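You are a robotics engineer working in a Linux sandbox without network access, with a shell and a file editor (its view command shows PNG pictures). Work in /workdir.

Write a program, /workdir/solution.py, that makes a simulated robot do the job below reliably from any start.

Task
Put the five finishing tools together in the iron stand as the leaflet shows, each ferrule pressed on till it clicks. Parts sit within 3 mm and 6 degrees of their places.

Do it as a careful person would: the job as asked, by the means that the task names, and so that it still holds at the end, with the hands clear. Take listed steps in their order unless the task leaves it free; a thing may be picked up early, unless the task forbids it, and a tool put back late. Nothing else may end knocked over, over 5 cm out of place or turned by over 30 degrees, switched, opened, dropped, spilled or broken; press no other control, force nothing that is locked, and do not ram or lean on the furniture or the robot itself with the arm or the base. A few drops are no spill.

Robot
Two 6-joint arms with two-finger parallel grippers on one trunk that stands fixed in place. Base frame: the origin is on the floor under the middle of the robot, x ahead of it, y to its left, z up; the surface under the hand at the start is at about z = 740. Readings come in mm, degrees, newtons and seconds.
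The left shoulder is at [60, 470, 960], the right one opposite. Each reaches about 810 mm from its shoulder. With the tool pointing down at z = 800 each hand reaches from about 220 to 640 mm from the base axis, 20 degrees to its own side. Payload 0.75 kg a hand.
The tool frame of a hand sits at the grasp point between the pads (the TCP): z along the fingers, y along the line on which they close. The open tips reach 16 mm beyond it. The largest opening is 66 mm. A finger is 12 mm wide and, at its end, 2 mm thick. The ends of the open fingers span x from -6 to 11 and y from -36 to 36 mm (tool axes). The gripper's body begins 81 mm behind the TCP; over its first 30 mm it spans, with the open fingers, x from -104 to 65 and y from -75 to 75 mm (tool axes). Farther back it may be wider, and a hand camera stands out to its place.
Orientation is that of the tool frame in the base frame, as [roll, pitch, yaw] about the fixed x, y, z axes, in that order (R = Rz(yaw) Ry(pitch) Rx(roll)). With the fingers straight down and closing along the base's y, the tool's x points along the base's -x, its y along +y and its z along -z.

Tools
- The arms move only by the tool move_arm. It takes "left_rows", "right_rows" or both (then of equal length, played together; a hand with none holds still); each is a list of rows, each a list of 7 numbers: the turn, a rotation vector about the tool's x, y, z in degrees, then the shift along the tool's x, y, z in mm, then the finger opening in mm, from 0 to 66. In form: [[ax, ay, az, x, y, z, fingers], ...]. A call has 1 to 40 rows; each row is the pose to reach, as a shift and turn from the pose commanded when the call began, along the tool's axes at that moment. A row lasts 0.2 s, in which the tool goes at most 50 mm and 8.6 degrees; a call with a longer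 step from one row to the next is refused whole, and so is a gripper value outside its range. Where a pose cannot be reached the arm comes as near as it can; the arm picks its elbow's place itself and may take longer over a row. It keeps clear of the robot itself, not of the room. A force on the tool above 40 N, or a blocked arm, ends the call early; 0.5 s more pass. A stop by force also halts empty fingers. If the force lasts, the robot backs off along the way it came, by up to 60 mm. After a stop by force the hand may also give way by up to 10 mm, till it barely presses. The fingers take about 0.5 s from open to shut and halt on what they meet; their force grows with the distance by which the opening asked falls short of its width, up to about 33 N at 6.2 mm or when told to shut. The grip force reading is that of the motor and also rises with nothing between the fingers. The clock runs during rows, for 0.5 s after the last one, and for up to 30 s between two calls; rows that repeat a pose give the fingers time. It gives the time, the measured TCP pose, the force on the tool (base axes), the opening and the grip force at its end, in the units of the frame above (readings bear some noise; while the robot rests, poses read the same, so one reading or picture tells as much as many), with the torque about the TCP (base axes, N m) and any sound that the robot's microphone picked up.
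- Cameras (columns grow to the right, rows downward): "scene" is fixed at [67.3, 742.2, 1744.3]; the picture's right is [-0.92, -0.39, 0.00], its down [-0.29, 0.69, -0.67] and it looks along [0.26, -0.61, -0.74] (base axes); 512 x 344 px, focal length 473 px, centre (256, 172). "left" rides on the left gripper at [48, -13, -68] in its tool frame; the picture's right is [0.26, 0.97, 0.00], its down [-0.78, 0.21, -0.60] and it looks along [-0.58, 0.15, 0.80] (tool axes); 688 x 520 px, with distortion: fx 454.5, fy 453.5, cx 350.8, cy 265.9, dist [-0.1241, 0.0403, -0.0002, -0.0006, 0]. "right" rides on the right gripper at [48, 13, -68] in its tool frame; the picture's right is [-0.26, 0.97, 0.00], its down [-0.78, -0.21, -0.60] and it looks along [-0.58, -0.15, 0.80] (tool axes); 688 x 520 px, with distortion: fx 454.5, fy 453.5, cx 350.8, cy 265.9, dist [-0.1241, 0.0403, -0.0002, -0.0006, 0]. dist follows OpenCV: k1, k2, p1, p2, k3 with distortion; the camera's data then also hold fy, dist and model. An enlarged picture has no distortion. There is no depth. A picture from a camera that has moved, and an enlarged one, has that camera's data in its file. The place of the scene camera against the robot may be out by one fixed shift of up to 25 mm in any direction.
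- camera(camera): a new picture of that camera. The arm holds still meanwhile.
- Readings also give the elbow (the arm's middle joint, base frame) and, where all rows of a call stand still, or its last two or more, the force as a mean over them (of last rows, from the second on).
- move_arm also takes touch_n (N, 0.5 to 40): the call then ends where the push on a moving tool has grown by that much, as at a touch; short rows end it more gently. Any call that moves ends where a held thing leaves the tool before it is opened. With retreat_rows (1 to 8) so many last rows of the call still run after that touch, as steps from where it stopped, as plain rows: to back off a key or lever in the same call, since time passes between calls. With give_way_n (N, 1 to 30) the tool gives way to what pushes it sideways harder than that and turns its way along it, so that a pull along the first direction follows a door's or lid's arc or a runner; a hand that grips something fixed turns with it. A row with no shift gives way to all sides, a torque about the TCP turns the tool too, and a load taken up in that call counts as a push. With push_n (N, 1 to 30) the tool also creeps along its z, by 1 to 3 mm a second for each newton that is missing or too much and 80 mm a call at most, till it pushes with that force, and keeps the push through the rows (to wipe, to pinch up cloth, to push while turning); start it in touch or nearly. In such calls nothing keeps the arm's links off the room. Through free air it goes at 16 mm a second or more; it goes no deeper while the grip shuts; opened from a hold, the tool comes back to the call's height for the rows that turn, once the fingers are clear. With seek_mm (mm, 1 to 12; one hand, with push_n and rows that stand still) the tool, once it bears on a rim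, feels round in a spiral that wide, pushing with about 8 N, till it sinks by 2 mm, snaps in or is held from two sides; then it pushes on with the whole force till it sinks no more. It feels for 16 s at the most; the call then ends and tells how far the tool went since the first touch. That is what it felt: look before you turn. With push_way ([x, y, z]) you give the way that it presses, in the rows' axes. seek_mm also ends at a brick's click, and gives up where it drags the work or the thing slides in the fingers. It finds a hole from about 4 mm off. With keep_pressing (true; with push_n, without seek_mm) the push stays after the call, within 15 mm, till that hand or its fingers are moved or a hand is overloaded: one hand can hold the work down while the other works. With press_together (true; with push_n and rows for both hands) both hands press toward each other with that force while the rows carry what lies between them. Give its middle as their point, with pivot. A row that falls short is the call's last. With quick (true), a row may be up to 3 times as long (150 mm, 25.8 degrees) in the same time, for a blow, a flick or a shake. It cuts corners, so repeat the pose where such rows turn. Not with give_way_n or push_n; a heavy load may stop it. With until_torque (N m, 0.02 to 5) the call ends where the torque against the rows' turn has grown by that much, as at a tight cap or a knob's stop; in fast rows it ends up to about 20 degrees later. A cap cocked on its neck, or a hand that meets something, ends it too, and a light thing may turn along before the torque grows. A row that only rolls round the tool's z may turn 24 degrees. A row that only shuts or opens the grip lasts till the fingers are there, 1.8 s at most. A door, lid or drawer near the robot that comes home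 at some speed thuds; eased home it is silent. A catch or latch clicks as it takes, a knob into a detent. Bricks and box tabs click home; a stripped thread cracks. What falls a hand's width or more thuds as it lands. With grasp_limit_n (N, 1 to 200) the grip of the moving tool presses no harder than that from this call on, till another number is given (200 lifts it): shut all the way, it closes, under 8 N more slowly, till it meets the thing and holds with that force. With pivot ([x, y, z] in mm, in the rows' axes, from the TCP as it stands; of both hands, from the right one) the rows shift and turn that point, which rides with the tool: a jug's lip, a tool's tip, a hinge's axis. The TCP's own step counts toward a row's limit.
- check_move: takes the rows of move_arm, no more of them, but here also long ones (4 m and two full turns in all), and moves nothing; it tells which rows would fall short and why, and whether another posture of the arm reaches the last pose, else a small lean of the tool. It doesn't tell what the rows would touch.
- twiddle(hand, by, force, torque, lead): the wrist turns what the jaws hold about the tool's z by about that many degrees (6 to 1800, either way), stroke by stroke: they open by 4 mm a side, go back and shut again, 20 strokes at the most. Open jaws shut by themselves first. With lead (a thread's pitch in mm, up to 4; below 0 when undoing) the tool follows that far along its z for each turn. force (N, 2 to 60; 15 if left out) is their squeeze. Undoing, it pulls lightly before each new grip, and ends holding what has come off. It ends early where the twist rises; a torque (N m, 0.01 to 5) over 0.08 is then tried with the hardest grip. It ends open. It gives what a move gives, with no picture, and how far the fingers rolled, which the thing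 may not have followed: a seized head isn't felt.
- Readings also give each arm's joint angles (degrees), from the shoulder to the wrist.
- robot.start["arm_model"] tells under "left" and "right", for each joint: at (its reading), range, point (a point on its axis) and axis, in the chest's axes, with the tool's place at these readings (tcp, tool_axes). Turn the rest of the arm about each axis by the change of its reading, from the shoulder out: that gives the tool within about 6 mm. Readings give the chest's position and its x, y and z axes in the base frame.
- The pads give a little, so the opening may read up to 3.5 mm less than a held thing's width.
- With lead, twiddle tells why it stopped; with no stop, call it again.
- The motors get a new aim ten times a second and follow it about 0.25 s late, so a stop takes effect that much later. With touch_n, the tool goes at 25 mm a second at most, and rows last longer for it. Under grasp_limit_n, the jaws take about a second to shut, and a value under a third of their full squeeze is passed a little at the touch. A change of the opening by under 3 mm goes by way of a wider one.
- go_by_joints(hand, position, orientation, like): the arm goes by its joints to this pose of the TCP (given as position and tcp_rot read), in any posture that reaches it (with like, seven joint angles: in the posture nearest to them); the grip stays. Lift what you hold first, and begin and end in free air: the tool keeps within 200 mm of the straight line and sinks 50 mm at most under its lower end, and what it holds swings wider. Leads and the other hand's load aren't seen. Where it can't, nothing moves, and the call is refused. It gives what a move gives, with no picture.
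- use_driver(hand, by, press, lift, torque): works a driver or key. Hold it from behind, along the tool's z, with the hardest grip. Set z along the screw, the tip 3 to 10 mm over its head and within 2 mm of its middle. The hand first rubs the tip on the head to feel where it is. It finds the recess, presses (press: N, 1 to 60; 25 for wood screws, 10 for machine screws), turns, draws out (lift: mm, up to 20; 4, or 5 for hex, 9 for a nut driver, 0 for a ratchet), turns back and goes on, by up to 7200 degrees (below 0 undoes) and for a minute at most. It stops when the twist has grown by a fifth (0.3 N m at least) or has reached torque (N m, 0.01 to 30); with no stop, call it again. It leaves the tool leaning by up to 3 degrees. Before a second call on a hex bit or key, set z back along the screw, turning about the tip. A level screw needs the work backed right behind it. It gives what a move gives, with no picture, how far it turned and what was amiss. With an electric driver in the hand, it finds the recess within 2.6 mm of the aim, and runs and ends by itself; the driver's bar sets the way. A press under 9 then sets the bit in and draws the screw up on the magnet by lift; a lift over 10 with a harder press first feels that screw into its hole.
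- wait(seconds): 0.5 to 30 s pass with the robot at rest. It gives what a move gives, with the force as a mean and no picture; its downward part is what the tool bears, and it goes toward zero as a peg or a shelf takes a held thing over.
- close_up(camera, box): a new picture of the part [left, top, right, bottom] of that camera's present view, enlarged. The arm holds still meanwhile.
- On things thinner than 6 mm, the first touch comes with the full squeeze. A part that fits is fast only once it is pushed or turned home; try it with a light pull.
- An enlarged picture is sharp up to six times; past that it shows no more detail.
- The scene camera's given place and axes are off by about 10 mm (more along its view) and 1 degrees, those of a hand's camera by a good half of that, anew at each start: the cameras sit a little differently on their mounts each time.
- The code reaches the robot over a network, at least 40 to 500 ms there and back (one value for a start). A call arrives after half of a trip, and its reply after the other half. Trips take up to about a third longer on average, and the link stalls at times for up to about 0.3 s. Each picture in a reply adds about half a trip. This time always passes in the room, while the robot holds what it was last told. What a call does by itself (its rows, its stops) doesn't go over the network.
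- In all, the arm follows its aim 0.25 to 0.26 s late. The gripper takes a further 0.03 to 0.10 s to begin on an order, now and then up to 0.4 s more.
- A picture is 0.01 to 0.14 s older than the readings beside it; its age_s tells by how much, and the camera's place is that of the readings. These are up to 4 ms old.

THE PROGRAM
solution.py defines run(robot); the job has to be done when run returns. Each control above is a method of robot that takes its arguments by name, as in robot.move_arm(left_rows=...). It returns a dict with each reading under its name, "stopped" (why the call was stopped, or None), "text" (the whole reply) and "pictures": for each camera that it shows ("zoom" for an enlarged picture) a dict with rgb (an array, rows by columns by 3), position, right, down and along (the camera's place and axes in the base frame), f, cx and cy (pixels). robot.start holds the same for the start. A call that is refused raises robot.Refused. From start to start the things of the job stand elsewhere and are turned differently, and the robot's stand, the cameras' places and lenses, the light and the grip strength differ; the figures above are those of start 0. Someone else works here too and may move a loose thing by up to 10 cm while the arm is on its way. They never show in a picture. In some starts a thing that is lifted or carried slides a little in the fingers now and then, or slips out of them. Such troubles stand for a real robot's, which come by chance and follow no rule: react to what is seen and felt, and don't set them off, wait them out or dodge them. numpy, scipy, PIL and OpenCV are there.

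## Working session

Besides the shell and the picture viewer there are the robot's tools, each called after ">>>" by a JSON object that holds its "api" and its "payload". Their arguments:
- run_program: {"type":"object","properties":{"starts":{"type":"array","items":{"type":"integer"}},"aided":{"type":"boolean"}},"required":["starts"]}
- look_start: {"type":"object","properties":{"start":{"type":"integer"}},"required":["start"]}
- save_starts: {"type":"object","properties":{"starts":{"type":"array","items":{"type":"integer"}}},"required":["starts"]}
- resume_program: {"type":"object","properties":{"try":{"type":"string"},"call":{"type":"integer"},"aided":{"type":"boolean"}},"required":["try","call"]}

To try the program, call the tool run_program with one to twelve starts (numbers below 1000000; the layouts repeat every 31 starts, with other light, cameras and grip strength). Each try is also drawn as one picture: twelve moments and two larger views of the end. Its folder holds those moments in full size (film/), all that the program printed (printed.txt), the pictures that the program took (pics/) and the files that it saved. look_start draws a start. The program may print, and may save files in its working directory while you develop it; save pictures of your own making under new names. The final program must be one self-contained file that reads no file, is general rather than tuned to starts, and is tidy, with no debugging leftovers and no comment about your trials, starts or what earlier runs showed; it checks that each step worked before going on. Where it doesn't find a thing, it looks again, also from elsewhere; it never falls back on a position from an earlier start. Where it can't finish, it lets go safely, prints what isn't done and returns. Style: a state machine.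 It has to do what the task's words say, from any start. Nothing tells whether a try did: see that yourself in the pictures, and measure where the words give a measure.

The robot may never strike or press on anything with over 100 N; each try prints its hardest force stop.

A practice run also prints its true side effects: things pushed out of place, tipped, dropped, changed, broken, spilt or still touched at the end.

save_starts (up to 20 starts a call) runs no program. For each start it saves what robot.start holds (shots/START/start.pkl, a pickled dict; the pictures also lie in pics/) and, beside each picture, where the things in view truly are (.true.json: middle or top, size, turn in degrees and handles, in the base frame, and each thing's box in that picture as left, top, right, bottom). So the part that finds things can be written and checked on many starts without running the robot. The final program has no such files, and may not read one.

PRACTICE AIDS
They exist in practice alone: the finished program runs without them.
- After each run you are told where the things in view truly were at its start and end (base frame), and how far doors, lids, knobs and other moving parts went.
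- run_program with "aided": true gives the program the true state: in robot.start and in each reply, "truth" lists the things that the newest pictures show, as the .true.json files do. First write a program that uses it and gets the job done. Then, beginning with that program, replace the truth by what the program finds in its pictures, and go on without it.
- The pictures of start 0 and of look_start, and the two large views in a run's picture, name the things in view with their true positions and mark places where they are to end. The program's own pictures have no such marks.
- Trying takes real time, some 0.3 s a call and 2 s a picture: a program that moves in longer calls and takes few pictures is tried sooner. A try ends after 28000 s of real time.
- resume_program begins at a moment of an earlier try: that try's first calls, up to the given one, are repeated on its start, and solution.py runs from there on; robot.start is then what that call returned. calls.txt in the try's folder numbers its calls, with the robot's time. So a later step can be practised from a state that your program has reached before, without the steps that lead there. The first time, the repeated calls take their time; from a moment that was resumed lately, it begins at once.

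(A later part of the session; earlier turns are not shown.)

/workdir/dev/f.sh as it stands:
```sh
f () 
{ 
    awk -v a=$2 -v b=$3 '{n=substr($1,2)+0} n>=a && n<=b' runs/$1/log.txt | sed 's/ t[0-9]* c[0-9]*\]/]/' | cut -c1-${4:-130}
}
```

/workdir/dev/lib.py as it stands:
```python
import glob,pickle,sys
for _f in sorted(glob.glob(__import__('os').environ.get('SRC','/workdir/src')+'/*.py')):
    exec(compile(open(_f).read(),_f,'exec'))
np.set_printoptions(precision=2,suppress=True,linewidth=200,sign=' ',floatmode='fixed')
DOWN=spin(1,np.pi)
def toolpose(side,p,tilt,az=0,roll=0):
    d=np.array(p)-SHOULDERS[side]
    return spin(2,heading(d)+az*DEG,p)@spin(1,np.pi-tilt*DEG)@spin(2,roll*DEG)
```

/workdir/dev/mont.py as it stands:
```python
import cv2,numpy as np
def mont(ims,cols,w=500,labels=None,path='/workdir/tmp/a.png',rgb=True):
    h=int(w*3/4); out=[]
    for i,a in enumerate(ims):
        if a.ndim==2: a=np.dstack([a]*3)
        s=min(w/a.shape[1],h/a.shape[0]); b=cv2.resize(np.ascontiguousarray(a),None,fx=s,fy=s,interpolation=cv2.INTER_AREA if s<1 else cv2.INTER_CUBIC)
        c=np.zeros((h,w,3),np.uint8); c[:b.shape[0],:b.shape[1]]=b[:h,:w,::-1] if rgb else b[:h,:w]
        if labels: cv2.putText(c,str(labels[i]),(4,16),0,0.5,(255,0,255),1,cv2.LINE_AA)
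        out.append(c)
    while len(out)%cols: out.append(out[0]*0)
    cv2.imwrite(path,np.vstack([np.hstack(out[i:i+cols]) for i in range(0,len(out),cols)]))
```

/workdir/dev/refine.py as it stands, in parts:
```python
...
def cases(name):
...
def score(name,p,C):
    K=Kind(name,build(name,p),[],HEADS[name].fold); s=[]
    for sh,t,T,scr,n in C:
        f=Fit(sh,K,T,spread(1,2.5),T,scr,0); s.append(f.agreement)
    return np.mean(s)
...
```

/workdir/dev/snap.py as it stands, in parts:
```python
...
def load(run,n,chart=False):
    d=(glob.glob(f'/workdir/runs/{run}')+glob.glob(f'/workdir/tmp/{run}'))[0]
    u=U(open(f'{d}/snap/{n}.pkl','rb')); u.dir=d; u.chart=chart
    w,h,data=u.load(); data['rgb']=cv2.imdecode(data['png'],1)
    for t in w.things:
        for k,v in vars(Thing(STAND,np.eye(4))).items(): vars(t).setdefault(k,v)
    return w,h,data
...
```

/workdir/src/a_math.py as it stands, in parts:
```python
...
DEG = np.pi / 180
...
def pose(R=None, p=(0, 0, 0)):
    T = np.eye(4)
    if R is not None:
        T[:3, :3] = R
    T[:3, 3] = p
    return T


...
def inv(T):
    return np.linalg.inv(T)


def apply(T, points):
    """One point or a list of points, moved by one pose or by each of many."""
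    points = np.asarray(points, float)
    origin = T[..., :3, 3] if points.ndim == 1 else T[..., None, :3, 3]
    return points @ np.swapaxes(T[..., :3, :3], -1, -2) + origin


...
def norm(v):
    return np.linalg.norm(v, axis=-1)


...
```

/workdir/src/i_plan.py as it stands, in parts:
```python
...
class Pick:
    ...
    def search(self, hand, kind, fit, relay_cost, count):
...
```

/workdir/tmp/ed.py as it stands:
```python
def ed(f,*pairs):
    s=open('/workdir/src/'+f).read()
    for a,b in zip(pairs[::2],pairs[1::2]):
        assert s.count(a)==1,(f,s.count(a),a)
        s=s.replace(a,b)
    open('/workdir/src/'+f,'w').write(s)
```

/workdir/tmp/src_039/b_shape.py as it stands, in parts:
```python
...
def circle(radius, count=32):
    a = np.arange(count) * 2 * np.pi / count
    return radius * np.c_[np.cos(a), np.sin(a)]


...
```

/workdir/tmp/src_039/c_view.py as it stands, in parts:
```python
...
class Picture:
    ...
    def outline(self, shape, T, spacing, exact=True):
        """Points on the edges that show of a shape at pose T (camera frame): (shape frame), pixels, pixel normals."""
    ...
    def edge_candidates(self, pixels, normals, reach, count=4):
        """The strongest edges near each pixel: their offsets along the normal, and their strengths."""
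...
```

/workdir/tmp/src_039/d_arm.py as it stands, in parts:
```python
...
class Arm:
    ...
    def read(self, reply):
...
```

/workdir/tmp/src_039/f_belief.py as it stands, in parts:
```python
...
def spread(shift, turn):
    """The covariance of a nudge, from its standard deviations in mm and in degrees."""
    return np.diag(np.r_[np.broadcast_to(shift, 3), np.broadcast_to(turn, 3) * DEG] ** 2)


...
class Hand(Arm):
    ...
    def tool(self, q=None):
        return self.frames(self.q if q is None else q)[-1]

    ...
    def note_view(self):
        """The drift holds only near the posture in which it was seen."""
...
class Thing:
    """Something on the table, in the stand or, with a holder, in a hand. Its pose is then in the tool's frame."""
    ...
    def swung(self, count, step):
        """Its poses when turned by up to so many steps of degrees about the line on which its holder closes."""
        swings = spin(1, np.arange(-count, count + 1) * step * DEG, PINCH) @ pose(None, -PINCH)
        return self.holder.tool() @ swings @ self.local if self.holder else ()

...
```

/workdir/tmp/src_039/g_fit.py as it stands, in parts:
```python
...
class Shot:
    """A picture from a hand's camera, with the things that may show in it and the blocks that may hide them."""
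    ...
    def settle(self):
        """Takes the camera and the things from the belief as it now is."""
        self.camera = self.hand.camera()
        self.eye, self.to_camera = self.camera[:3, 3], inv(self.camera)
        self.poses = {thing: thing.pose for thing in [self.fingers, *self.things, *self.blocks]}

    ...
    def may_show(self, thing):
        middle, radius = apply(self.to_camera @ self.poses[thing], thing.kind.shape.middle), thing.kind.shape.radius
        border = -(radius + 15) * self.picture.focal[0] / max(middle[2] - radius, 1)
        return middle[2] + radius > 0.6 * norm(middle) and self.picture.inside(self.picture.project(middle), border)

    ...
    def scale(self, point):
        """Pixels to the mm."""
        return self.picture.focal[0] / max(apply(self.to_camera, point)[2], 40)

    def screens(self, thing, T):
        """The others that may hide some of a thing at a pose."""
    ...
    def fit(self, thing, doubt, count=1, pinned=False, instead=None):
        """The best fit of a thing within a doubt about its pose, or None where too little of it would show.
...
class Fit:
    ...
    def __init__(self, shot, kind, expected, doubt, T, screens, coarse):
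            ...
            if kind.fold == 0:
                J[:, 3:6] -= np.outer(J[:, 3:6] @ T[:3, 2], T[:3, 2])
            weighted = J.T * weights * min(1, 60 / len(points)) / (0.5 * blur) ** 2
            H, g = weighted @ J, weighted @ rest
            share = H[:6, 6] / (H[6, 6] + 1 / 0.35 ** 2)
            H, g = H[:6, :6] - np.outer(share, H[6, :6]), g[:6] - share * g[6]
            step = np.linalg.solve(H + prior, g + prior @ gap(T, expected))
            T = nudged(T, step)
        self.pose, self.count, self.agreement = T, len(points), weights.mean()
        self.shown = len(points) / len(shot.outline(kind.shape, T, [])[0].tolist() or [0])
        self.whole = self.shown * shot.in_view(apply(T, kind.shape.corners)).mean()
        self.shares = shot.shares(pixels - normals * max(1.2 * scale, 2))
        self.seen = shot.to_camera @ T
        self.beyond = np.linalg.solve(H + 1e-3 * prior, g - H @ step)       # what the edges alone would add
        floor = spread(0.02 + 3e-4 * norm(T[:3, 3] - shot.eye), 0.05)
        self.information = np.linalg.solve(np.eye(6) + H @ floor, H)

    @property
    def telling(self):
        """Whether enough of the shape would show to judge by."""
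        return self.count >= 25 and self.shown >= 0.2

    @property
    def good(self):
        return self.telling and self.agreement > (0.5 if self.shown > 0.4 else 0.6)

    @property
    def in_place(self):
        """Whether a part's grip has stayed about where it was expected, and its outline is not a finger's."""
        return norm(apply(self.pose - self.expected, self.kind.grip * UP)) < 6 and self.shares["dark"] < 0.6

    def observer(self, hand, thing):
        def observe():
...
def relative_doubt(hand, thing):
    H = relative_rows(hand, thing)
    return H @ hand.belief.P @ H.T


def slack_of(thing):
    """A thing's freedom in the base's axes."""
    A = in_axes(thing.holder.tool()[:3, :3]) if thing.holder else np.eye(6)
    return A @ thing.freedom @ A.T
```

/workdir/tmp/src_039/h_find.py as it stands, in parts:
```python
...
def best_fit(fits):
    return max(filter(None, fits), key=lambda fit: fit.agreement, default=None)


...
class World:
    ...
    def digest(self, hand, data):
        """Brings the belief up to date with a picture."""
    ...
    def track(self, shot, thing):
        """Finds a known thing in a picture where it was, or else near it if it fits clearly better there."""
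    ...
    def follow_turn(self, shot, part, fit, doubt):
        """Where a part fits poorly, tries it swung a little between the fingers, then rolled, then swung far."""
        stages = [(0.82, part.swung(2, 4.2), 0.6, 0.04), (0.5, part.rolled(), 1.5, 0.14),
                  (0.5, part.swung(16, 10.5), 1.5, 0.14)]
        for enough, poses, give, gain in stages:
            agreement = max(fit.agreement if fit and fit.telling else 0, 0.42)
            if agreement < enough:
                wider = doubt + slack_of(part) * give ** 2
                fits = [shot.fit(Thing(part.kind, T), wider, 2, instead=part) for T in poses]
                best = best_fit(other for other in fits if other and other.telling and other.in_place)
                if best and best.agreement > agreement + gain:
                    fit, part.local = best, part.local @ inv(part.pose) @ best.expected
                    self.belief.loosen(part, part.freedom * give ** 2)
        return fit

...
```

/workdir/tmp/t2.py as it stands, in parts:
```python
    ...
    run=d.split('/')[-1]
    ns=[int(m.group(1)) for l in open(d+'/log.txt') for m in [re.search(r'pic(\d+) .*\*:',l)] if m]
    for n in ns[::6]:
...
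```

```bash
cd /workdir && export OMP_NUM_THREADS=1; cat dev/snap.py; python dev/snap.py 040_start182 154 155 156 159 165 171; . dev/f.sh; f 040_start182 860 1000 130 | grep -v "steer\|lift\|press" | cut -c1-110
```

```text
import sys,os,pickle,glob
sys.path.insert(0,'/workdir/dev')
from lib import *
from mont import mont
import lib
KINDS={'stand':STAND,'handle':HANDLE,'ferrule':FERRULE,**HEADS}
class U(pickle.Unpickler):
    def persistent_load(s,p):
        if p[0]=='kind': return KINDS[p[1]]
        if p[0]=='class': return getattr(lib,p[1])
        if p[0]=='chart':
            c=Chart()
            if s.chart:
                z=np.load(s.dir+'/chart.npz'); c.clutter=z['clutter']; c.wall=z['wall'].astype(np.float32); old=Chart.carve; Chart.carve=staticmethod(lambda _:(c.clutter,c.wall<=0)); c=Chart([1]); Chart.carve=staticmethod(old)
            return c
        return None
_blank=Chart()
def load(run,n,chart=False):
    d=(glob.glob(f'/workdir/runs/{run}')+glob.glob(f'/workdir/tmp/{run}'))[0]
    u=U(open(f'{d}/snap/{n}.pkl','rb')); u.dir=d; u.chart=chart
    w,h,data=u.load(); data['rgb']=cv2.imdecode(data['png'],1)
    for t in w.things:
        for k,v in vars(Thing(STAND,np.eye(4))).items(): vars(t).setdefault(k,v)
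    return w,h,data
def draw(shot,things,scale=1,gam=.7):
    im=cv2.resize((255*(shot.picture.rgb/255.)**gam).astype(np.uint8),None,fx=scale,fy=scale,interpolation=cv2.INTER_CUBIC)
    shot.settle()
    for t in things:
        X,u,n=shot.outline(t.kind.shape,t.pose,shot.screens(t,t.pose))
        for a in u: cv2.circle(im,tuple(int(v) for v in np.round(((a+.5)*scale-.5)*8)),8,(0,255,255) if not t.holder else (255,0,255),-1,cv2.LINE_AA,3)
    return im
def view(run,n,scale=1):
    w,h,d=load(run,n); sh=w.digest(h,d)
    return draw(sh,w.things+[sh.fingers],scale)
if __name__=='__main__':
    ns=sys.argv[2:]
    mont([view(sys.argv[1],n) for n in ns],min(2,len(ns)) if len(ns)<5 else 3,688 if len(ns)<5 else 560,ns)
[866]   dip [ 1.4 -1.8  0.1]
[869]  pic181 zoom l gree^:0.80/0.0 bar*:0.67/1.6 cros:0.76/0.0 ring^:0.77/0.0 ferr^:0.92/0.4
[871]   dip [-0.8 -1.5  0.5]
[873] MISHAP fit the part does not go in
[873] RECOVER 
[875] WEIGH_UP 
[876]  pic182 zoom l bar*:0.60/0.6 cros:0.79/0.0 ferr^:0.96/0.1
[876]   ident bar [538.8  87.7 903.1] 8 | 2.1 -1.9 31.7 3.5 6.0
[876]   turn cost inf lean 69f cant -1 pinch at [ 0.3 -1.1 28.4]
[876] RELAY 
[876]   turn cost inf lean 69f cant -1 pinch at [ 0.3 -1.1 28.4]
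[876]   set down [350.0 175.7 746.5]
[879]  pic183 wide l bar*:0.65/4.5
[889]  pic184 wide l bar:0.51/1.9
[889] CHOOSE 
[889] PICK bar[351.4 148.7 747.0] left cost 3.1 w13 lean 65f cant 0 slot
[891]  pic185 wide l bar:0.66/2.3
[892]  pic186 zoom l bar:0.66/0.1
[892]   ident bar [351.3 150.9 746.1] 9 | 2.6 -3.5 35.3 4.0 6.3
[894]  pic187 wide l bar:0.62/0.6
[907]   width 11.3
[909] WEIGH_UP 
[910]  pic188 zoom l bar*:0.62/1.1
[910]   ident bar [348.8 152.0 778.5] 10 | 0.9 -9.6 38.9 2.8 6.3
[910]   turn cost 1.3 lean 64f cant -0 pinch at [-0.0  1.6 29.6]
[910] FIT the green tool's bar
[913]  pic189 wide l bar*:0.67/0.6 cros:0.71/0.0 ring^:0.76/0.1 ferr^:0.86/0.0 ferr^:0.94/0.2 ferr^:0.91/0.0
[916]  pic190 zoom l bar*:0.64/5.4 cros:0.73/0.0 ring^:0.79/0.0 ferr^:0.90/0.1 ferr^:0.95/0.1
[922]   dip [ 0.7 -0.5 -0.0]
[925]  pic191 zoom l bar*:0.59/4.8 cros:0.72/0.0 ring^:0.76/0.0 ferr^:0.94/0.0
[927]   dip [-0.4  0.3 -4.1]
[927] SEAT depth 4.1
[932] RELEASE depth 18.8
[937] CHECK 
[938]  pic192 wide l stan:0.91/0.1 red^:0.77/1.0 blue^:0.72/0.3 gree^:0.78/0.5 bar^:0.64/0.7 cros:0.70/0.1 rin
[939]  pic193 zoom l stan:0.92/0.6 blue^:0.79/1.3 gree^:0.68/0.3 bar^:0.64/0.6 cros:0.74/0.1 ring^:0.67/0.0 fe
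[939]   fault the green tool's bar None [1.3 1.0 0.1] tilt 0.1 yaw 0.0
[939] CHOOSE 
[939] PICK star[ 467.4 -209.8  748.4] right cost 8.1 w13 lean 79 cant 0 slot
[942]  pic194 wide r tria:0.83/0.1 star:0.78/0.8
[943]  pic195 zoom r star:0.77/0.6
[943]   ident star [ 466.9 -209.8  748.6] 4 | 20.0 13.9 10.0 15.6 12.9
[945]  pic196 wide r tria:0.81/0.0 star:0.79/0.7
[952]   width 12.0
[954] WEIGH_UP 
[955]  pic197 zoom r tria:0.73/0.0 star*:0.66/0.5
[955]   ident star [ 470.2 -208.1  785.1] 4 | 20.0 13.9 10.0 15.6 12.9
[955]   turn cost inf lean 77 cant 1 pinch at [-0.1 -0.3 29.2]
[955] RELAY 
[955]   turn cost inf lean 77 cant 1 pinch at [-0.1 -0.3 29.2]
[955]   set down [364.7 -20.2 742.8]
[957]  pic198 wide r star*:0.59/0.4
[967]  pic199 wide r star:0.79/0.9
[967] CHOOSE 
[967] PICK star[350.5   0.3 748.9] left cost 2.5 w13 lean 66f cant 0 slot
[970]  pic200 wide l star:0.69/0.5
[971]  pic201 zoom l star:0.64/0.1
[971]   ident star [350.4   0.3 748.7] 5 | 24.4 15.7 10.0 17.6 14.4
[973]  pic202 wide l star:0.67/0.4
[978]   width 11.9
[980] WEIGH_UP 
[981]  pic203 zoom l star*:0.61/0.6
[981]   ident star [350.5  -0.7 783.0] 6 | 28.0 16.4 8.8 18.2 14.4
[981]   turn cost inf lean 64f cant -0 pinch at [ 0.3 -0.3 26.9]
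[981] RELAY 
[981]   turn cost inf lean 64f cant -0 pinch at [ 0.3 -0.3 26.9]
[981]   set down [364.7 -20.2 742.8]
[983]  pic204 wide l star*:0.65/0.2
[994]  pic205 wide l star:0.63/2.0
[994] CHOOSE 
[994] PICK star[348.5   1.0 749.7] left cost 2.4 w13 lean 66f cant 0 slot
[996]  pic206 wide l star:0.65/0.3
[997]  pic207 zoom l star:0.64/0.5
[997]   ident star [349.3   0.1 748.7] 7 | 32.5 18.2 8.9 20.4 15.3
[999]  pic208 wide l star:0.66/0.4
```

View /workdir/tmp/a.png

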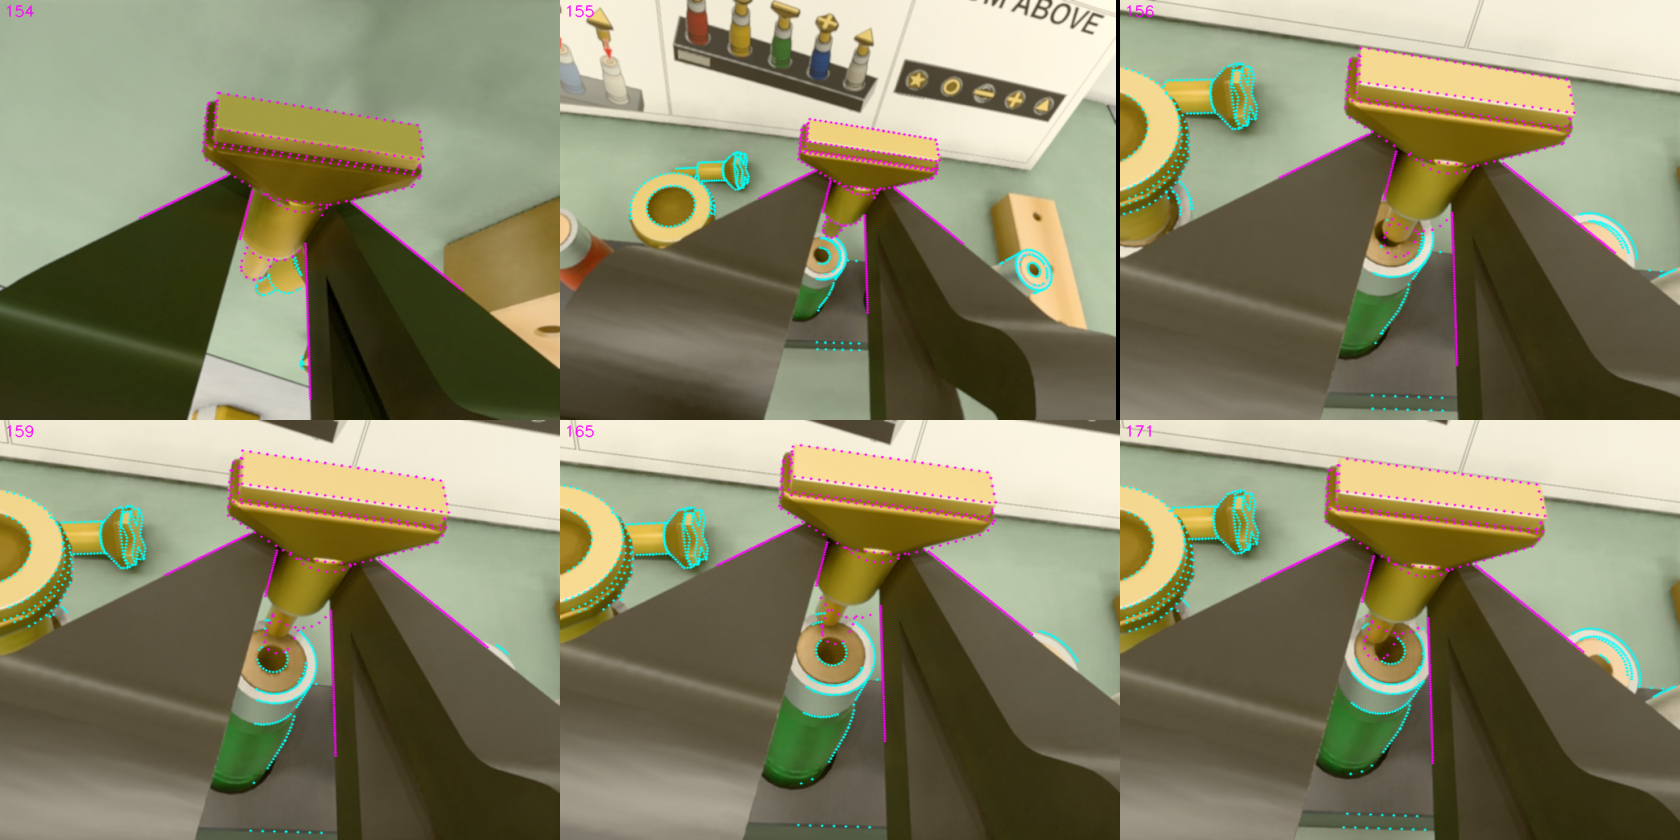

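```bash
cd /workdir && export OMP_NUM_THREADS=1; cat dev/lib.py; cat > dev/t_low.py <<'E'
import sys; sys.path.insert(0,'/workdir/dev')
from snap import *
def parts(shot,fit,thing):
    T=fit.pose; screens=[o for o in shot.screens(thing,T)]
    pts,px,n=shot.outline(fit.kind.shape,T,screens)
    blur=0.9+0.05*shot.scale(apply(T,fit.kind.shape.middle))
    off,st=shot.picture.edge_candidates(px,n,int(2.5*blur)+2)
    b=(np.log(st+1e-3)-off**2/(4*blur**2)).argmax(1); r,s=off[np.arange(len(b)),b],st[np.arange(len(b)),b]
    w=np.clip((s-1.3)/3,0,1)/(1+(r/blur)**2/2)**2
    z=apply(inv(T),pts)[:,2]; low=z<fit.kind.grip
    return w,low,px
def hyps(run,n):
    w,h,d=load(run,n); shot=Shot(h,d,w.things,[]); h.note_view(); shot.settle(); part=h.load
    for t in sorted(w.things,key=lambda t:-t.kind.shape.radius):
        if t is not part and t.kind.shape.radius>part.kind.shape.radius and shot.may_show(t): w.track(shot,t)
    doubt=2*relative_doubt(h,part)+spread(.15,.15)
    fits=[shot.fit(part,doubt+slack_of(part)*.3**2,2)]+[shot.fit(Thing(part.kind,T),doubt+slack_of(part)*.6**2,2,instead=part) for T in part.swung(2,4.2)]
    return shot,part,fits
if __name__=='__main__':
  ims=[]
  for a in sys.argv[1:]:
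    run,n=a.split(':'); shot,part,fits=hyps(run,n); print(a,part.name)
    for k,f in enumerate(fits):
        if not f: continue
        w,low,px=parts(shot,f,part); g=inv(inv(part.holder.tool())@f.pose)
        print(f'  {k} lean {np.arccos(-g[2,2])/DEG:.1f} tip {norm((f.pose-part.pose)[:3,3]):.1f} agree {f.agreement:.2f} low {w[low].mean():.2f} ({low.sum()}) high {w[~low].mean():.2f} ({(~low).sum()})')
        if k in (0,4):
            im=cv2.resize(shot.picture.rgb,None,fx=2,fy=2)
            for p,v in zip(px,w): cv2.circle(im,tuple(int(x) for x in np.round((p+.5)*2-.5)),2,(int(255*(1-v)),int(200*v),255*int(v>.5)),-1)
            c=px.mean(0).astype(int)*2; ims.append(im[max(c[1]-300,0):c[1]+400,max(c[0]-400,0):c[0]+400])
  mont(ims[:4],2,700,[str(k) for k in range(len(ims[:4]))])
E
python dev/t_low.py 040_start182:156 040_start182:190 040_start182:157 040_start182:170 040_start182:191
```

```text
import glob,pickle,sys
for _f in sorted(glob.glob(__import__('os').environ.get('SRC','/workdir/src')+'/*.py')):
    exec(compile(open(_f).read(),_f,'exec'))
np.set_printoptions(precision=2,suppress=True,linewidth=200,sign=' ',floatmode='fixed')
DOWN=spin(1,np.pi)
def toolpose(side,p,tilt,az=0,roll=0):
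    d=np.array(p)-SHOULDERS[side]
    return spin(2,heading(d)+az*DEG,p)@spin(1,np.pi-tilt*DEG)@spin(2,roll*DEG)
040_start182:156 bar
  0 lean 64.3 tip 0.1 agree 0.59 low 0.53 (18) high 0.60 (168)
  1 lean 68.9 tip 3.7 agree 0.71 low 0.31 (18) high 0.78 (167)
  2 lean 64.5 tip 0.2 agree 0.57 low 0.58 (18) high 0.58 (168)
  3 lean 64.3 tip 0.1 agree 0.59 low 0.53 (18) high 0.60 (168)
  4 lean 63.1 tip 0.9 agree 0.46 low 0.53 (17) high 0.50 (169)
  5 lean 59.3 tip 3.9 agree 0.47 low 0.18 (16) high 0.47 (169)
040_start182:190 bar
  0 lean 63.9 tip 0.4 agree 0.57 low 0.50 (17) high 0.55 (166)
  1 lean 70.5 tip 5.5 agree 0.64 low 0.25 (17) high 0.77 (160)
  2 lean 64.9 tip 1.0 agree 0.57 low 0.61 (16) high 0.57 (162)
  3 lean 63.8 tip 0.4 agree 0.55 low 0.52 (16) high 0.54 (166)
  4 lean 62.3 tip 1.0 agree 0.50 low 0.24 (15) high 0.52 (164)
  5 lean 59.1 tip 3.4 agree 0.58 low 0.16 (12) high 0.60 (168)
040_start182:157 bar
  0 lean 67.7 tip 1.0 agree 0.48 low 0.20 (17) high 0.56 (166)
  1 lean 71.5 tip 2.5 agree 0.53 low 0.16 (20) high 0.68 (165)
  2 lean 70.6 tip 1.5 agree 0.67 low 0.25 (19) high 0.75 (164)
  3 lean 64.8 tip 3.3 agree 0.51 low 0.38 (18) high 0.57 (168)
  4 lean 64.2 tip 3.6 agree 0.59 low 0.72 (18) high 0.59 (169)
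  5 lean 63.1 tip 4.5 agree 0.52 low 0.56 (17) high 0.53 (170)
040_start182:170 bar
  0 lean 63.8 tip 0.7 agree 0.57 low 0.29 (16) high 0.59 (169)
  1 lean 68.5 tip 3.8 agree 0.64 low 0.31 (18) high 0.76 (166)
  2 lean 64.4 tip 1.2 agree 0.57 low 0.53 (18) high 0.58 (167)
  3 lean 63.6 tip 0.6 agree 0.56 low 0.33 (16) high 0.59 (168)
  4 lean 63.4 tip 0.7 agree 0.53 low 0.41 (16) high 0.56 (168)
  5 lean 59.3 tip 3.3 agree 0.43 low 0.14 (15) high 0.43 (169)
040_start182:191 bar
  0 lean 69.7 tip 0.5 agree 0.45 low 0.24 (18) high 0.71 (161)
  1 lean 79.1 tip 4.7 agree 0.26 low 0.16 (23) high 0.28 (159)
  2 lean 69.5 tip 0.6 agree 0.40 low 0.25 (18) high 0.52 (162)
  3 lean 69.6 tip 0.6 agree 0.49 low 0.24 (18) high 0.75 (161)
  4 lean 64.5 tip 4.6 agree 0.59 low 0.72 (14) high 0.58 (163)
  5 lean 64.0 tip 5.1 agree 0.56 low 0.61 (13) high 0.57 (163)
```

View /workdir/tmp/a.png

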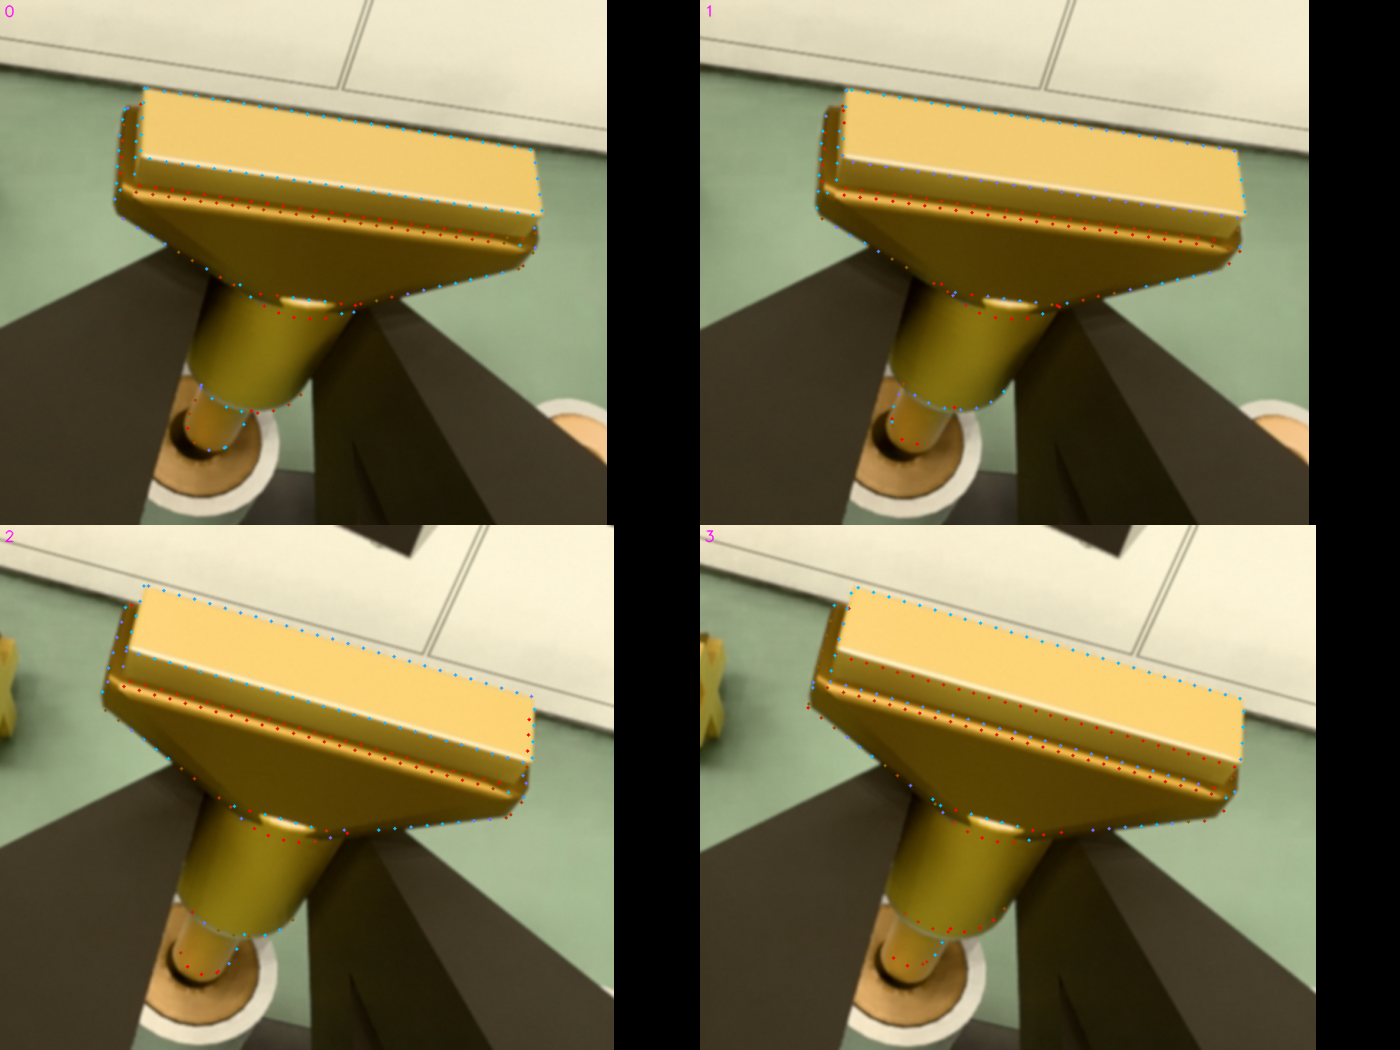

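```bash
cd /workdir && export OMP_NUM_THREADS=1; cat > dev/t_low2.py <<'E'
import sys,re,glob,pickle; sys.path.insert(0,'/workdir/dev')
from t_low import *
half=int(sys.argv[1]); out=[]
for d in sorted(glob.glob('/workdir/runs/03[019]_*')+glob.glob('/workdir/runs/040_*')+glob.glob('/workdir/runs/029_*'))[half::2]:
    run=d.split('/')[-1]; L=open(d+'/log.txt').read().split('\n'); last=None; cases=[]
    for i,l in enumerate(L):
        m=re.search(r' pic(\d+) (\w+) .*?(\w+)\*:',l)
        if m: last=(m[1],m[2],m[3])
        if '  dip ' in l and last:
            nxt=[x for x in L[i+1:i+4] if 'SEAT' in x or ' lift ' in x]
            cases.append((*last,bool(nxt) and 'SEAT' in nxt[0])); last=None
    for n,z,name,ok in cases:
        if name not in('star','ring','bar','cros','tria'): continue
        try: shot,part,fits=hyps(run,n)
        except Exception as e: print(run,n,repr(e)[:80]); continue
        rows=[]
        for f in fits:
            if f and f.telling:
                w,low,px=parts(shot,f,part); rows.append((f.agreement,w[low].sum(),low.sum(),w[~low].sum(),(~low).sum(),f.in_place,*f.pose[:3,3]))
            else: rows.append(None)
        out.append((run,n,z,name,ok,rows))
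pickle.dump(out,open(f'/workdir/tmp/low{half}.pkl','wb'))
E
(python dev/t_low2.py 0 > tmp/l0.txt 2>&1 & python dev/t_low2.py 1 > tmp/l1.txt 2>&1; wait); tail -3 tmp/l0.txt tmp/l1.txt
```

```text
tail: option used in invalid context -- 3
```

```bash
cd /workdir && head -3 tmp/l0.txt; head -3 tmp/l1.txt; cat > tmp/low3.py <<'E'
import pickle,numpy as np
C=pickle.load(open('tmp/low0.pkl','rb'))+pickle.load(open('tmp/low1.pkl','rb')); print(len(C),sum(c[4] for c in C))
def choose(rows,score,gain=.04,enough=.82):
    b=rows[0]; a=max(score(b) if b else 0,.42)
    if a>=enough: return 0
    o=[k for k in range(1,6) if rows[k] and rows[k][5]]
    if not o: return 0
    k=max(o,key=lambda k:score(rows[k]))
    return k if score(rows[k])>a+gain else 0
old=lambda r:r[0]
def bal(s,p=2): return lambda r:s*(r[1]+p*r[0])/(r[2]+p)+(1-s)*(r[3]+p*r[0])/(r[4]+p)
for s in (.3,.5):
    print('share',s); n=0
    for run,pic,z,name,ok,rows in C:
        a,b=choose(rows,old),choose(rows,bal(s))
        if rows[a] and rows[b]:
            d=np.linalg.norm(np.subtract(rows[a][6:8],rows[b][6:8]))
            if d>0.9:
                if run=='040_start182' and not ok: n+=1; continue
                print('  ',run,pic,z,name,'IN' if ok else 'miss',f'd {d:.1f} old k{a} {rows[a][0]:.2f} low {rows[a][1]/max(rows[a][2],1):.2f}/{rows[a][2]} new k{b} {rows[b][0]:.2f} low {rows[b][1]/max(rows[b][2],1):.2f}')
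    print('  182 changed',n)
E
python tmp/low3.py
```

```text
357 291
share 0.3
   029_start132 207 zoom bar miss d 3.9 old k5 0.63 low 0.10/9 new k3 0.60 low 0.71
   029_start132 208 zoom bar miss d 4.3 old k4 0.61 low 0.14/9 new k1 0.61 low 0.44
   029_start132 209 zoom bar miss d 3.7 old k4 0.60 low 0.24/9 new k2 0.56 low 0.72
   039_start160 110 zoom star IN d 1.2 old k0 0.62 low 0.48/25 new k4 0.60 low 0.79
   039_start164 121 zoom bar IN d 3.9 old k0 0.58 low 0.62/17 new k1 0.61 low 0.36
   039_start164 129 zoom star IN d 3.1 old k0 0.65 low 0.69/72 new k5 0.61 low 0.57
   030_start143 130 zoom bar miss d 3.9 old k5 0.62 low 0.23/17 new k0 0.56 low 0.51
   030_start143 131 zoom bar miss d 5.1 old k4 0.61 low 0.24/17 new k2 0.60 low 0.71
   031_start151 137 zoom star IN d 1.0 old k0 0.64 low 0.70/18 new k2 0.68 low 0.81
   031_start159 151 zoom tria IN d 3.8 old k1 0.74 low 0.77/79 new k4 0.69 low 0.70
   039_start169 125 zoom bar miss d 3.7 old k1 0.72 low 0.78/72 new k5 0.70 low 0.72
   039_start169 129 zoom bar IN d 3.3 old k0 0.71 low 0.76/69 new k5 0.71 low 0.72
   039_start171 128 zoom bar IN d 3.1 old k2 0.66 low 0.17/21 new k5 0.59 low 0.69
   040_start177 112 zoom bar miss d 3.1 old k1 0.67 low 0.27/19 new k0 0.59 low 0.61
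   040_start177 113 zoom bar miss d 3.7 old k2 0.65 low 0.19/21 new k0 0.57 low 0.50
  182 changed 7
share 0.5
   029_start124 135 zoom cros IN d 1.0 old k0 0.61 low 0.50/17 new k2 0.63 low 0.60
   029_start132 207 zoom bar miss d 3.9 old k5 0.63 low 0.10/9 new k3 0.60 low 0.71
   029_start132 208 zoom bar miss d 3.5 old k4 0.61 low 0.14/9 new k3 0.53 low 0.70
   029_start132 209 zoom bar miss d 3.6 old k4 0.60 low 0.24/9 new k3 0.54 low 0.76
   030_start140 125 zoom bar IN d 1.0 old k2 0.54 low 0.46/20 new k1 0.49 low 0.54
   039_start160 110 zoom star IN d 1.2 old k0 0.62 low 0.48/25 new k4 0.60 low 0.79
   039_start168 133 zoom bar IN d 5.0 old k0 0.53 low 0.58/79 new k1 0.56 low 0.68
   040_start180 138 zoom bar miss d 1.0 old k0 0.59 low 0.53/13 new k1 0.58 low 0.76
   030_start143 130 zoom bar miss d 3.9 old k5 0.62 low 0.23/17 new k0 0.56 low 0.51
   030_start143 131 zoom bar miss d 5.1 old k4 0.61 low 0.24/17 new k2 0.60 low 0.71
   031_start151 137 zoom star IN d 1.0 old k0 0.64 low 0.70/18 new k2 0.68 low 0.81
   031_start159 135 zoom bar IN d 1.3 old k0 0.62 low 0.27/7 new k5 0.50 low 0.63
   031_start159 151 zoom tria IN d 3.8 old k1 0.74 low 0.77/79 new k4 0.69 low 0.70
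   039_start169 125 zoom bar miss d 3.7 old k1 0.72 low 0.78/72 new k5 0.70 low 0.72
   039_start169 129 zoom bar IN d 3.3 old k0 0.71 low 0.76/69 new k5 0.71 low 0.72
   039_start171 127 zoom bar miss d 3.1 old k1 0.65 low 0.28/21 new k0 0.59 low 0.52
   039_start171 128 zoom bar IN d 3.1 old k2 0.66 low 0.17/21 new k5 0.59 low 0.69
   040_start177 112 zoom bar miss d 3.1 old k1 0.67 low 0.27/19 new k0 0.59 low 0.61
   040_start177 113 zoom bar miss d 4.7 old k2 0.65 low 0.19/21 new k5 0.58 low 0.66
   040_start177 114 zoom bar miss d 2.8 old k0 0.59 low 0.30/19 new k3 0.55 low 0.62
  182 changed 21
```

```bash
cd /workdir && export OMP_NUM_THREADS=1; python - <<'E'
import sys; sys.path.insert(0,'tmp')
from ed import ed
ed('g_fit.py','''        self.pose, self.count, self.agreement = T, len(points), weights.mean()
''','''        self.pose, self.count, self.agreement = T, len(points), weights.mean()
        self.heights, self.weights = apply(inv(T), points)[:, 2], weights
''','''    @property
    def in_place(self):''','''    @property
    def balanced(self):
        """The agreement of a part, with its lower end counting for a good third however little of it shows."""
        low = self.heights < self.kind.grip
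        return np.average(self.weights, weights=np.where(low, max(0.7 * (~low).sum() / (low.sum() + 2), 1), 1))

    @property
    def in_place(self):''')
ed('h_find.py','''        for enough, poses, give, gain in stages:
            agreement = max(fit.agreement if fit and fit.telling else 0, 0.42)
            if agreement < enough:
                wider = doubt + slack_of(part) * give ** 2
                fits = [shot.fit(Thing(part.kind, T), wider, 2, instead=part) for T in poses]
                best = best_fit(other for other in fits if other and other.telling and other.in_place)
                if best and best.agreement > agreement + gain:
''','''        score = lambda fit: fit.balanced if part.holder else fit.agreement
        for enough, poses, give, gain in stages:
            so_far = max(score(fit) if fit and fit.telling else 0, 0.42)
            if so_far < enough:
                wider = doubt + slack_of(part) * give ** 2
                fits = filter(None, (shot.fit(Thing(part.kind, T), wider, 2, instead=part) for T in poses))
                best = max((other for other in fits if other.telling and other.in_place), key=score, default=None)
                if best and score(best) > so_far + gain:
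''')
E
cat > dev/t_cmp.py <<'E'
# tip position after digest for each picture with a held part (SRC picks the code)
import sys,re,glob,pickle,time; sys.path.insert(0,'/workdir/dev')
from snap import *
out={}
for d in sorted(glob.glob('/workdir/runs/03[019]_*')+glob.glob('/workdir/runs/040_*')+glob.glob('/workdir/runs/029_*')):
    run=d.split('/')[-1]; L=open(d+'/log.txt').read().split('\n'); last=None; cases=[]
    for i,l in enumerate(L):
        m=re.search(r' pic(\d+) (\w+) .*?(\w+)\*:',l)
        if m: last=(m[1],m[2],m[3])
        if '  dip ' in l and last:
            nxt=[x for x in L[i+1:i+4] if 'SEAT' in x or ' lift ' in x]
            cases.append((*last,bool(nxt) and 'SEAT' in nxt[0])); last=None
    for n,z,name,ok in cases:
        w,h,dd=load(run,n); part=h.load; before=part.local; t=time.time(); sh=w.digest(h,dd); f=sh.fits.get(part)
        out[run,n]=(z,name,ok,part.local,before,f and f.agreement,time.time()-t)
pickle.dump(out,open(sys.argv[1],'wb'))
E
(SRC=/workdir/tmp/src_039 python dev/t_cmp.py tmp/c_old.pkl > tmp/l0.txt 2>&1 & python dev/t_cmp.py tmp/c_new.pkl > tmp/l1.txt 2>&1; wait); tail -n 3 tmp/l0.txt tmp/l1.txt
cat > tmp/cmp.py <<'E'
import pickle,numpy as np
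A,B=(pickle.load(open(f'tmp/c_{k}.pkl','rb')) for k in('old','new')); print(len(A),sum(a[6] for a in A.values()),sum(a[6] for a in B.values()))
n=0
for k,a in A.items():
    b=B[k]; d=np.linalg.norm((a[3]-b[3])[:3,3])
    if d>0.8:
        if k[0]=='040_start182' and not a[2]: n+=1; continue
        print(*k,*a[:2],'IN' if a[2] else 'miss',f'd {d:.1f} old moved {np.linalg.norm((a[3]-a[4])[:3,3]):.1f} ({a[5] or 0:.2f}) new moved {np.linalg.norm((b[3]-b[4])[:3,3]):.1f} ({b[5] or 0:.2f})')
print(n)
E
python tmp/cmp.py
```

```text
==> tmp/l0.txt <==

==> tmp/l1.txt <==
1060 284.39402532577515 285.07788372039795
029_start124 135 zoom cros IN d 1.1 old moved 0.0 (0.61) new moved 1.1 (0.63)
029_start128 55 wide gree miss d 5.8 old moved 5.8 (0.66) new moved 0.1 (0.61)
029_start128 56 wide gree IN d 1.6 old moved 2.9 (0.71) new moved 4.5 (0.71)
029_start129 46 wide blue IN d 2.0 old moved 3.7 (0.79) new moved 1.7 (0.75)
029_start130 57 wide gree miss d 4.2 old moved 4.2 (0.77) new moved 0.0 (0.72)
029_start132 207 zoom bar miss d 3.9 old moved 2.9 (0.63) new moved 1.1 (0.60)
029_start132 208 zoom bar miss d 3.5 old moved 0.4 (0.61) new moved 3.2 (0.53)
029_start132 209 zoom bar miss d 3.6 old moved 0.2 (0.60) new moved 3.4 (0.54)
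030_start140 124 zoom bar miss d 1.2 old moved 0.8 (0.49) new moved 2.0 (0.51)
030_start141 138 zoom tria IN d 0.8 old moved 0.3 (0.56) new moved 1.1 (0.54)
030_start143 130 zoom bar miss d 4.0 old moved 4.0 (0.62) new moved 0.1 (0.56)
030_start143 131 zoom bar miss d 5.2 old moved 1.4 (0.61) new moved 3.8 (0.60)
030_start146 30 wide red miss d 1.7 old moved 3.1 (0.70) new moved 1.4 (0.66)
031_start151 137 zoom star IN d 1.2 old moved 0.1 (0.64) new moved 1.3 (0.68)
039_start160 110 zoom star IN d 1.2 old moved 0.4 (0.62) new moved 0.8 (0.60)
039_start161 70 wide red miss d 3.0 old moved 3.0 (0.73) new moved 0.1 (0.68)
039_start167 51 wide red miss d 3.9 old moved 4.0 (0.75) new moved 0.0 (0.69)
039_start169 31 wide red miss d 5.2 old moved 5.2 (0.65) new moved 0.1 (0.60)
039_start171 127 zoom bar miss d 3.3 old moved 3.7 (0.65) new moved 0.4 (0.59)
039_start171 128 zoom bar IN d 2.6 old moved 0.2 (0.66) new moved 2.7 (0.59)
040_start174 157 zoom tria IN d 1.0 old moved 0.6 (0.66) new moved 0.7 (0.63)
040_start177 112 zoom bar miss d 3.0 old moved 3.0 (0.67) new moved 0.1 (0.59)
040_start177 113 zoom bar miss d 4.7 old moved 1.5 (0.65) new moved 3.2 (0.58)
040_start177 114 zoom bar miss d 3.0 old moved 1.4 (0.59) new moved 4.4 (0.57)
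040_start178 30 wide red IN d 1.5 old moved 1.5 (0.80) new moved 0.1 (0.76)
040_start180 138 zoom bar miss d 1.2 old moved 0.3 (0.59) new moved 1.1 (0.58)
18
```

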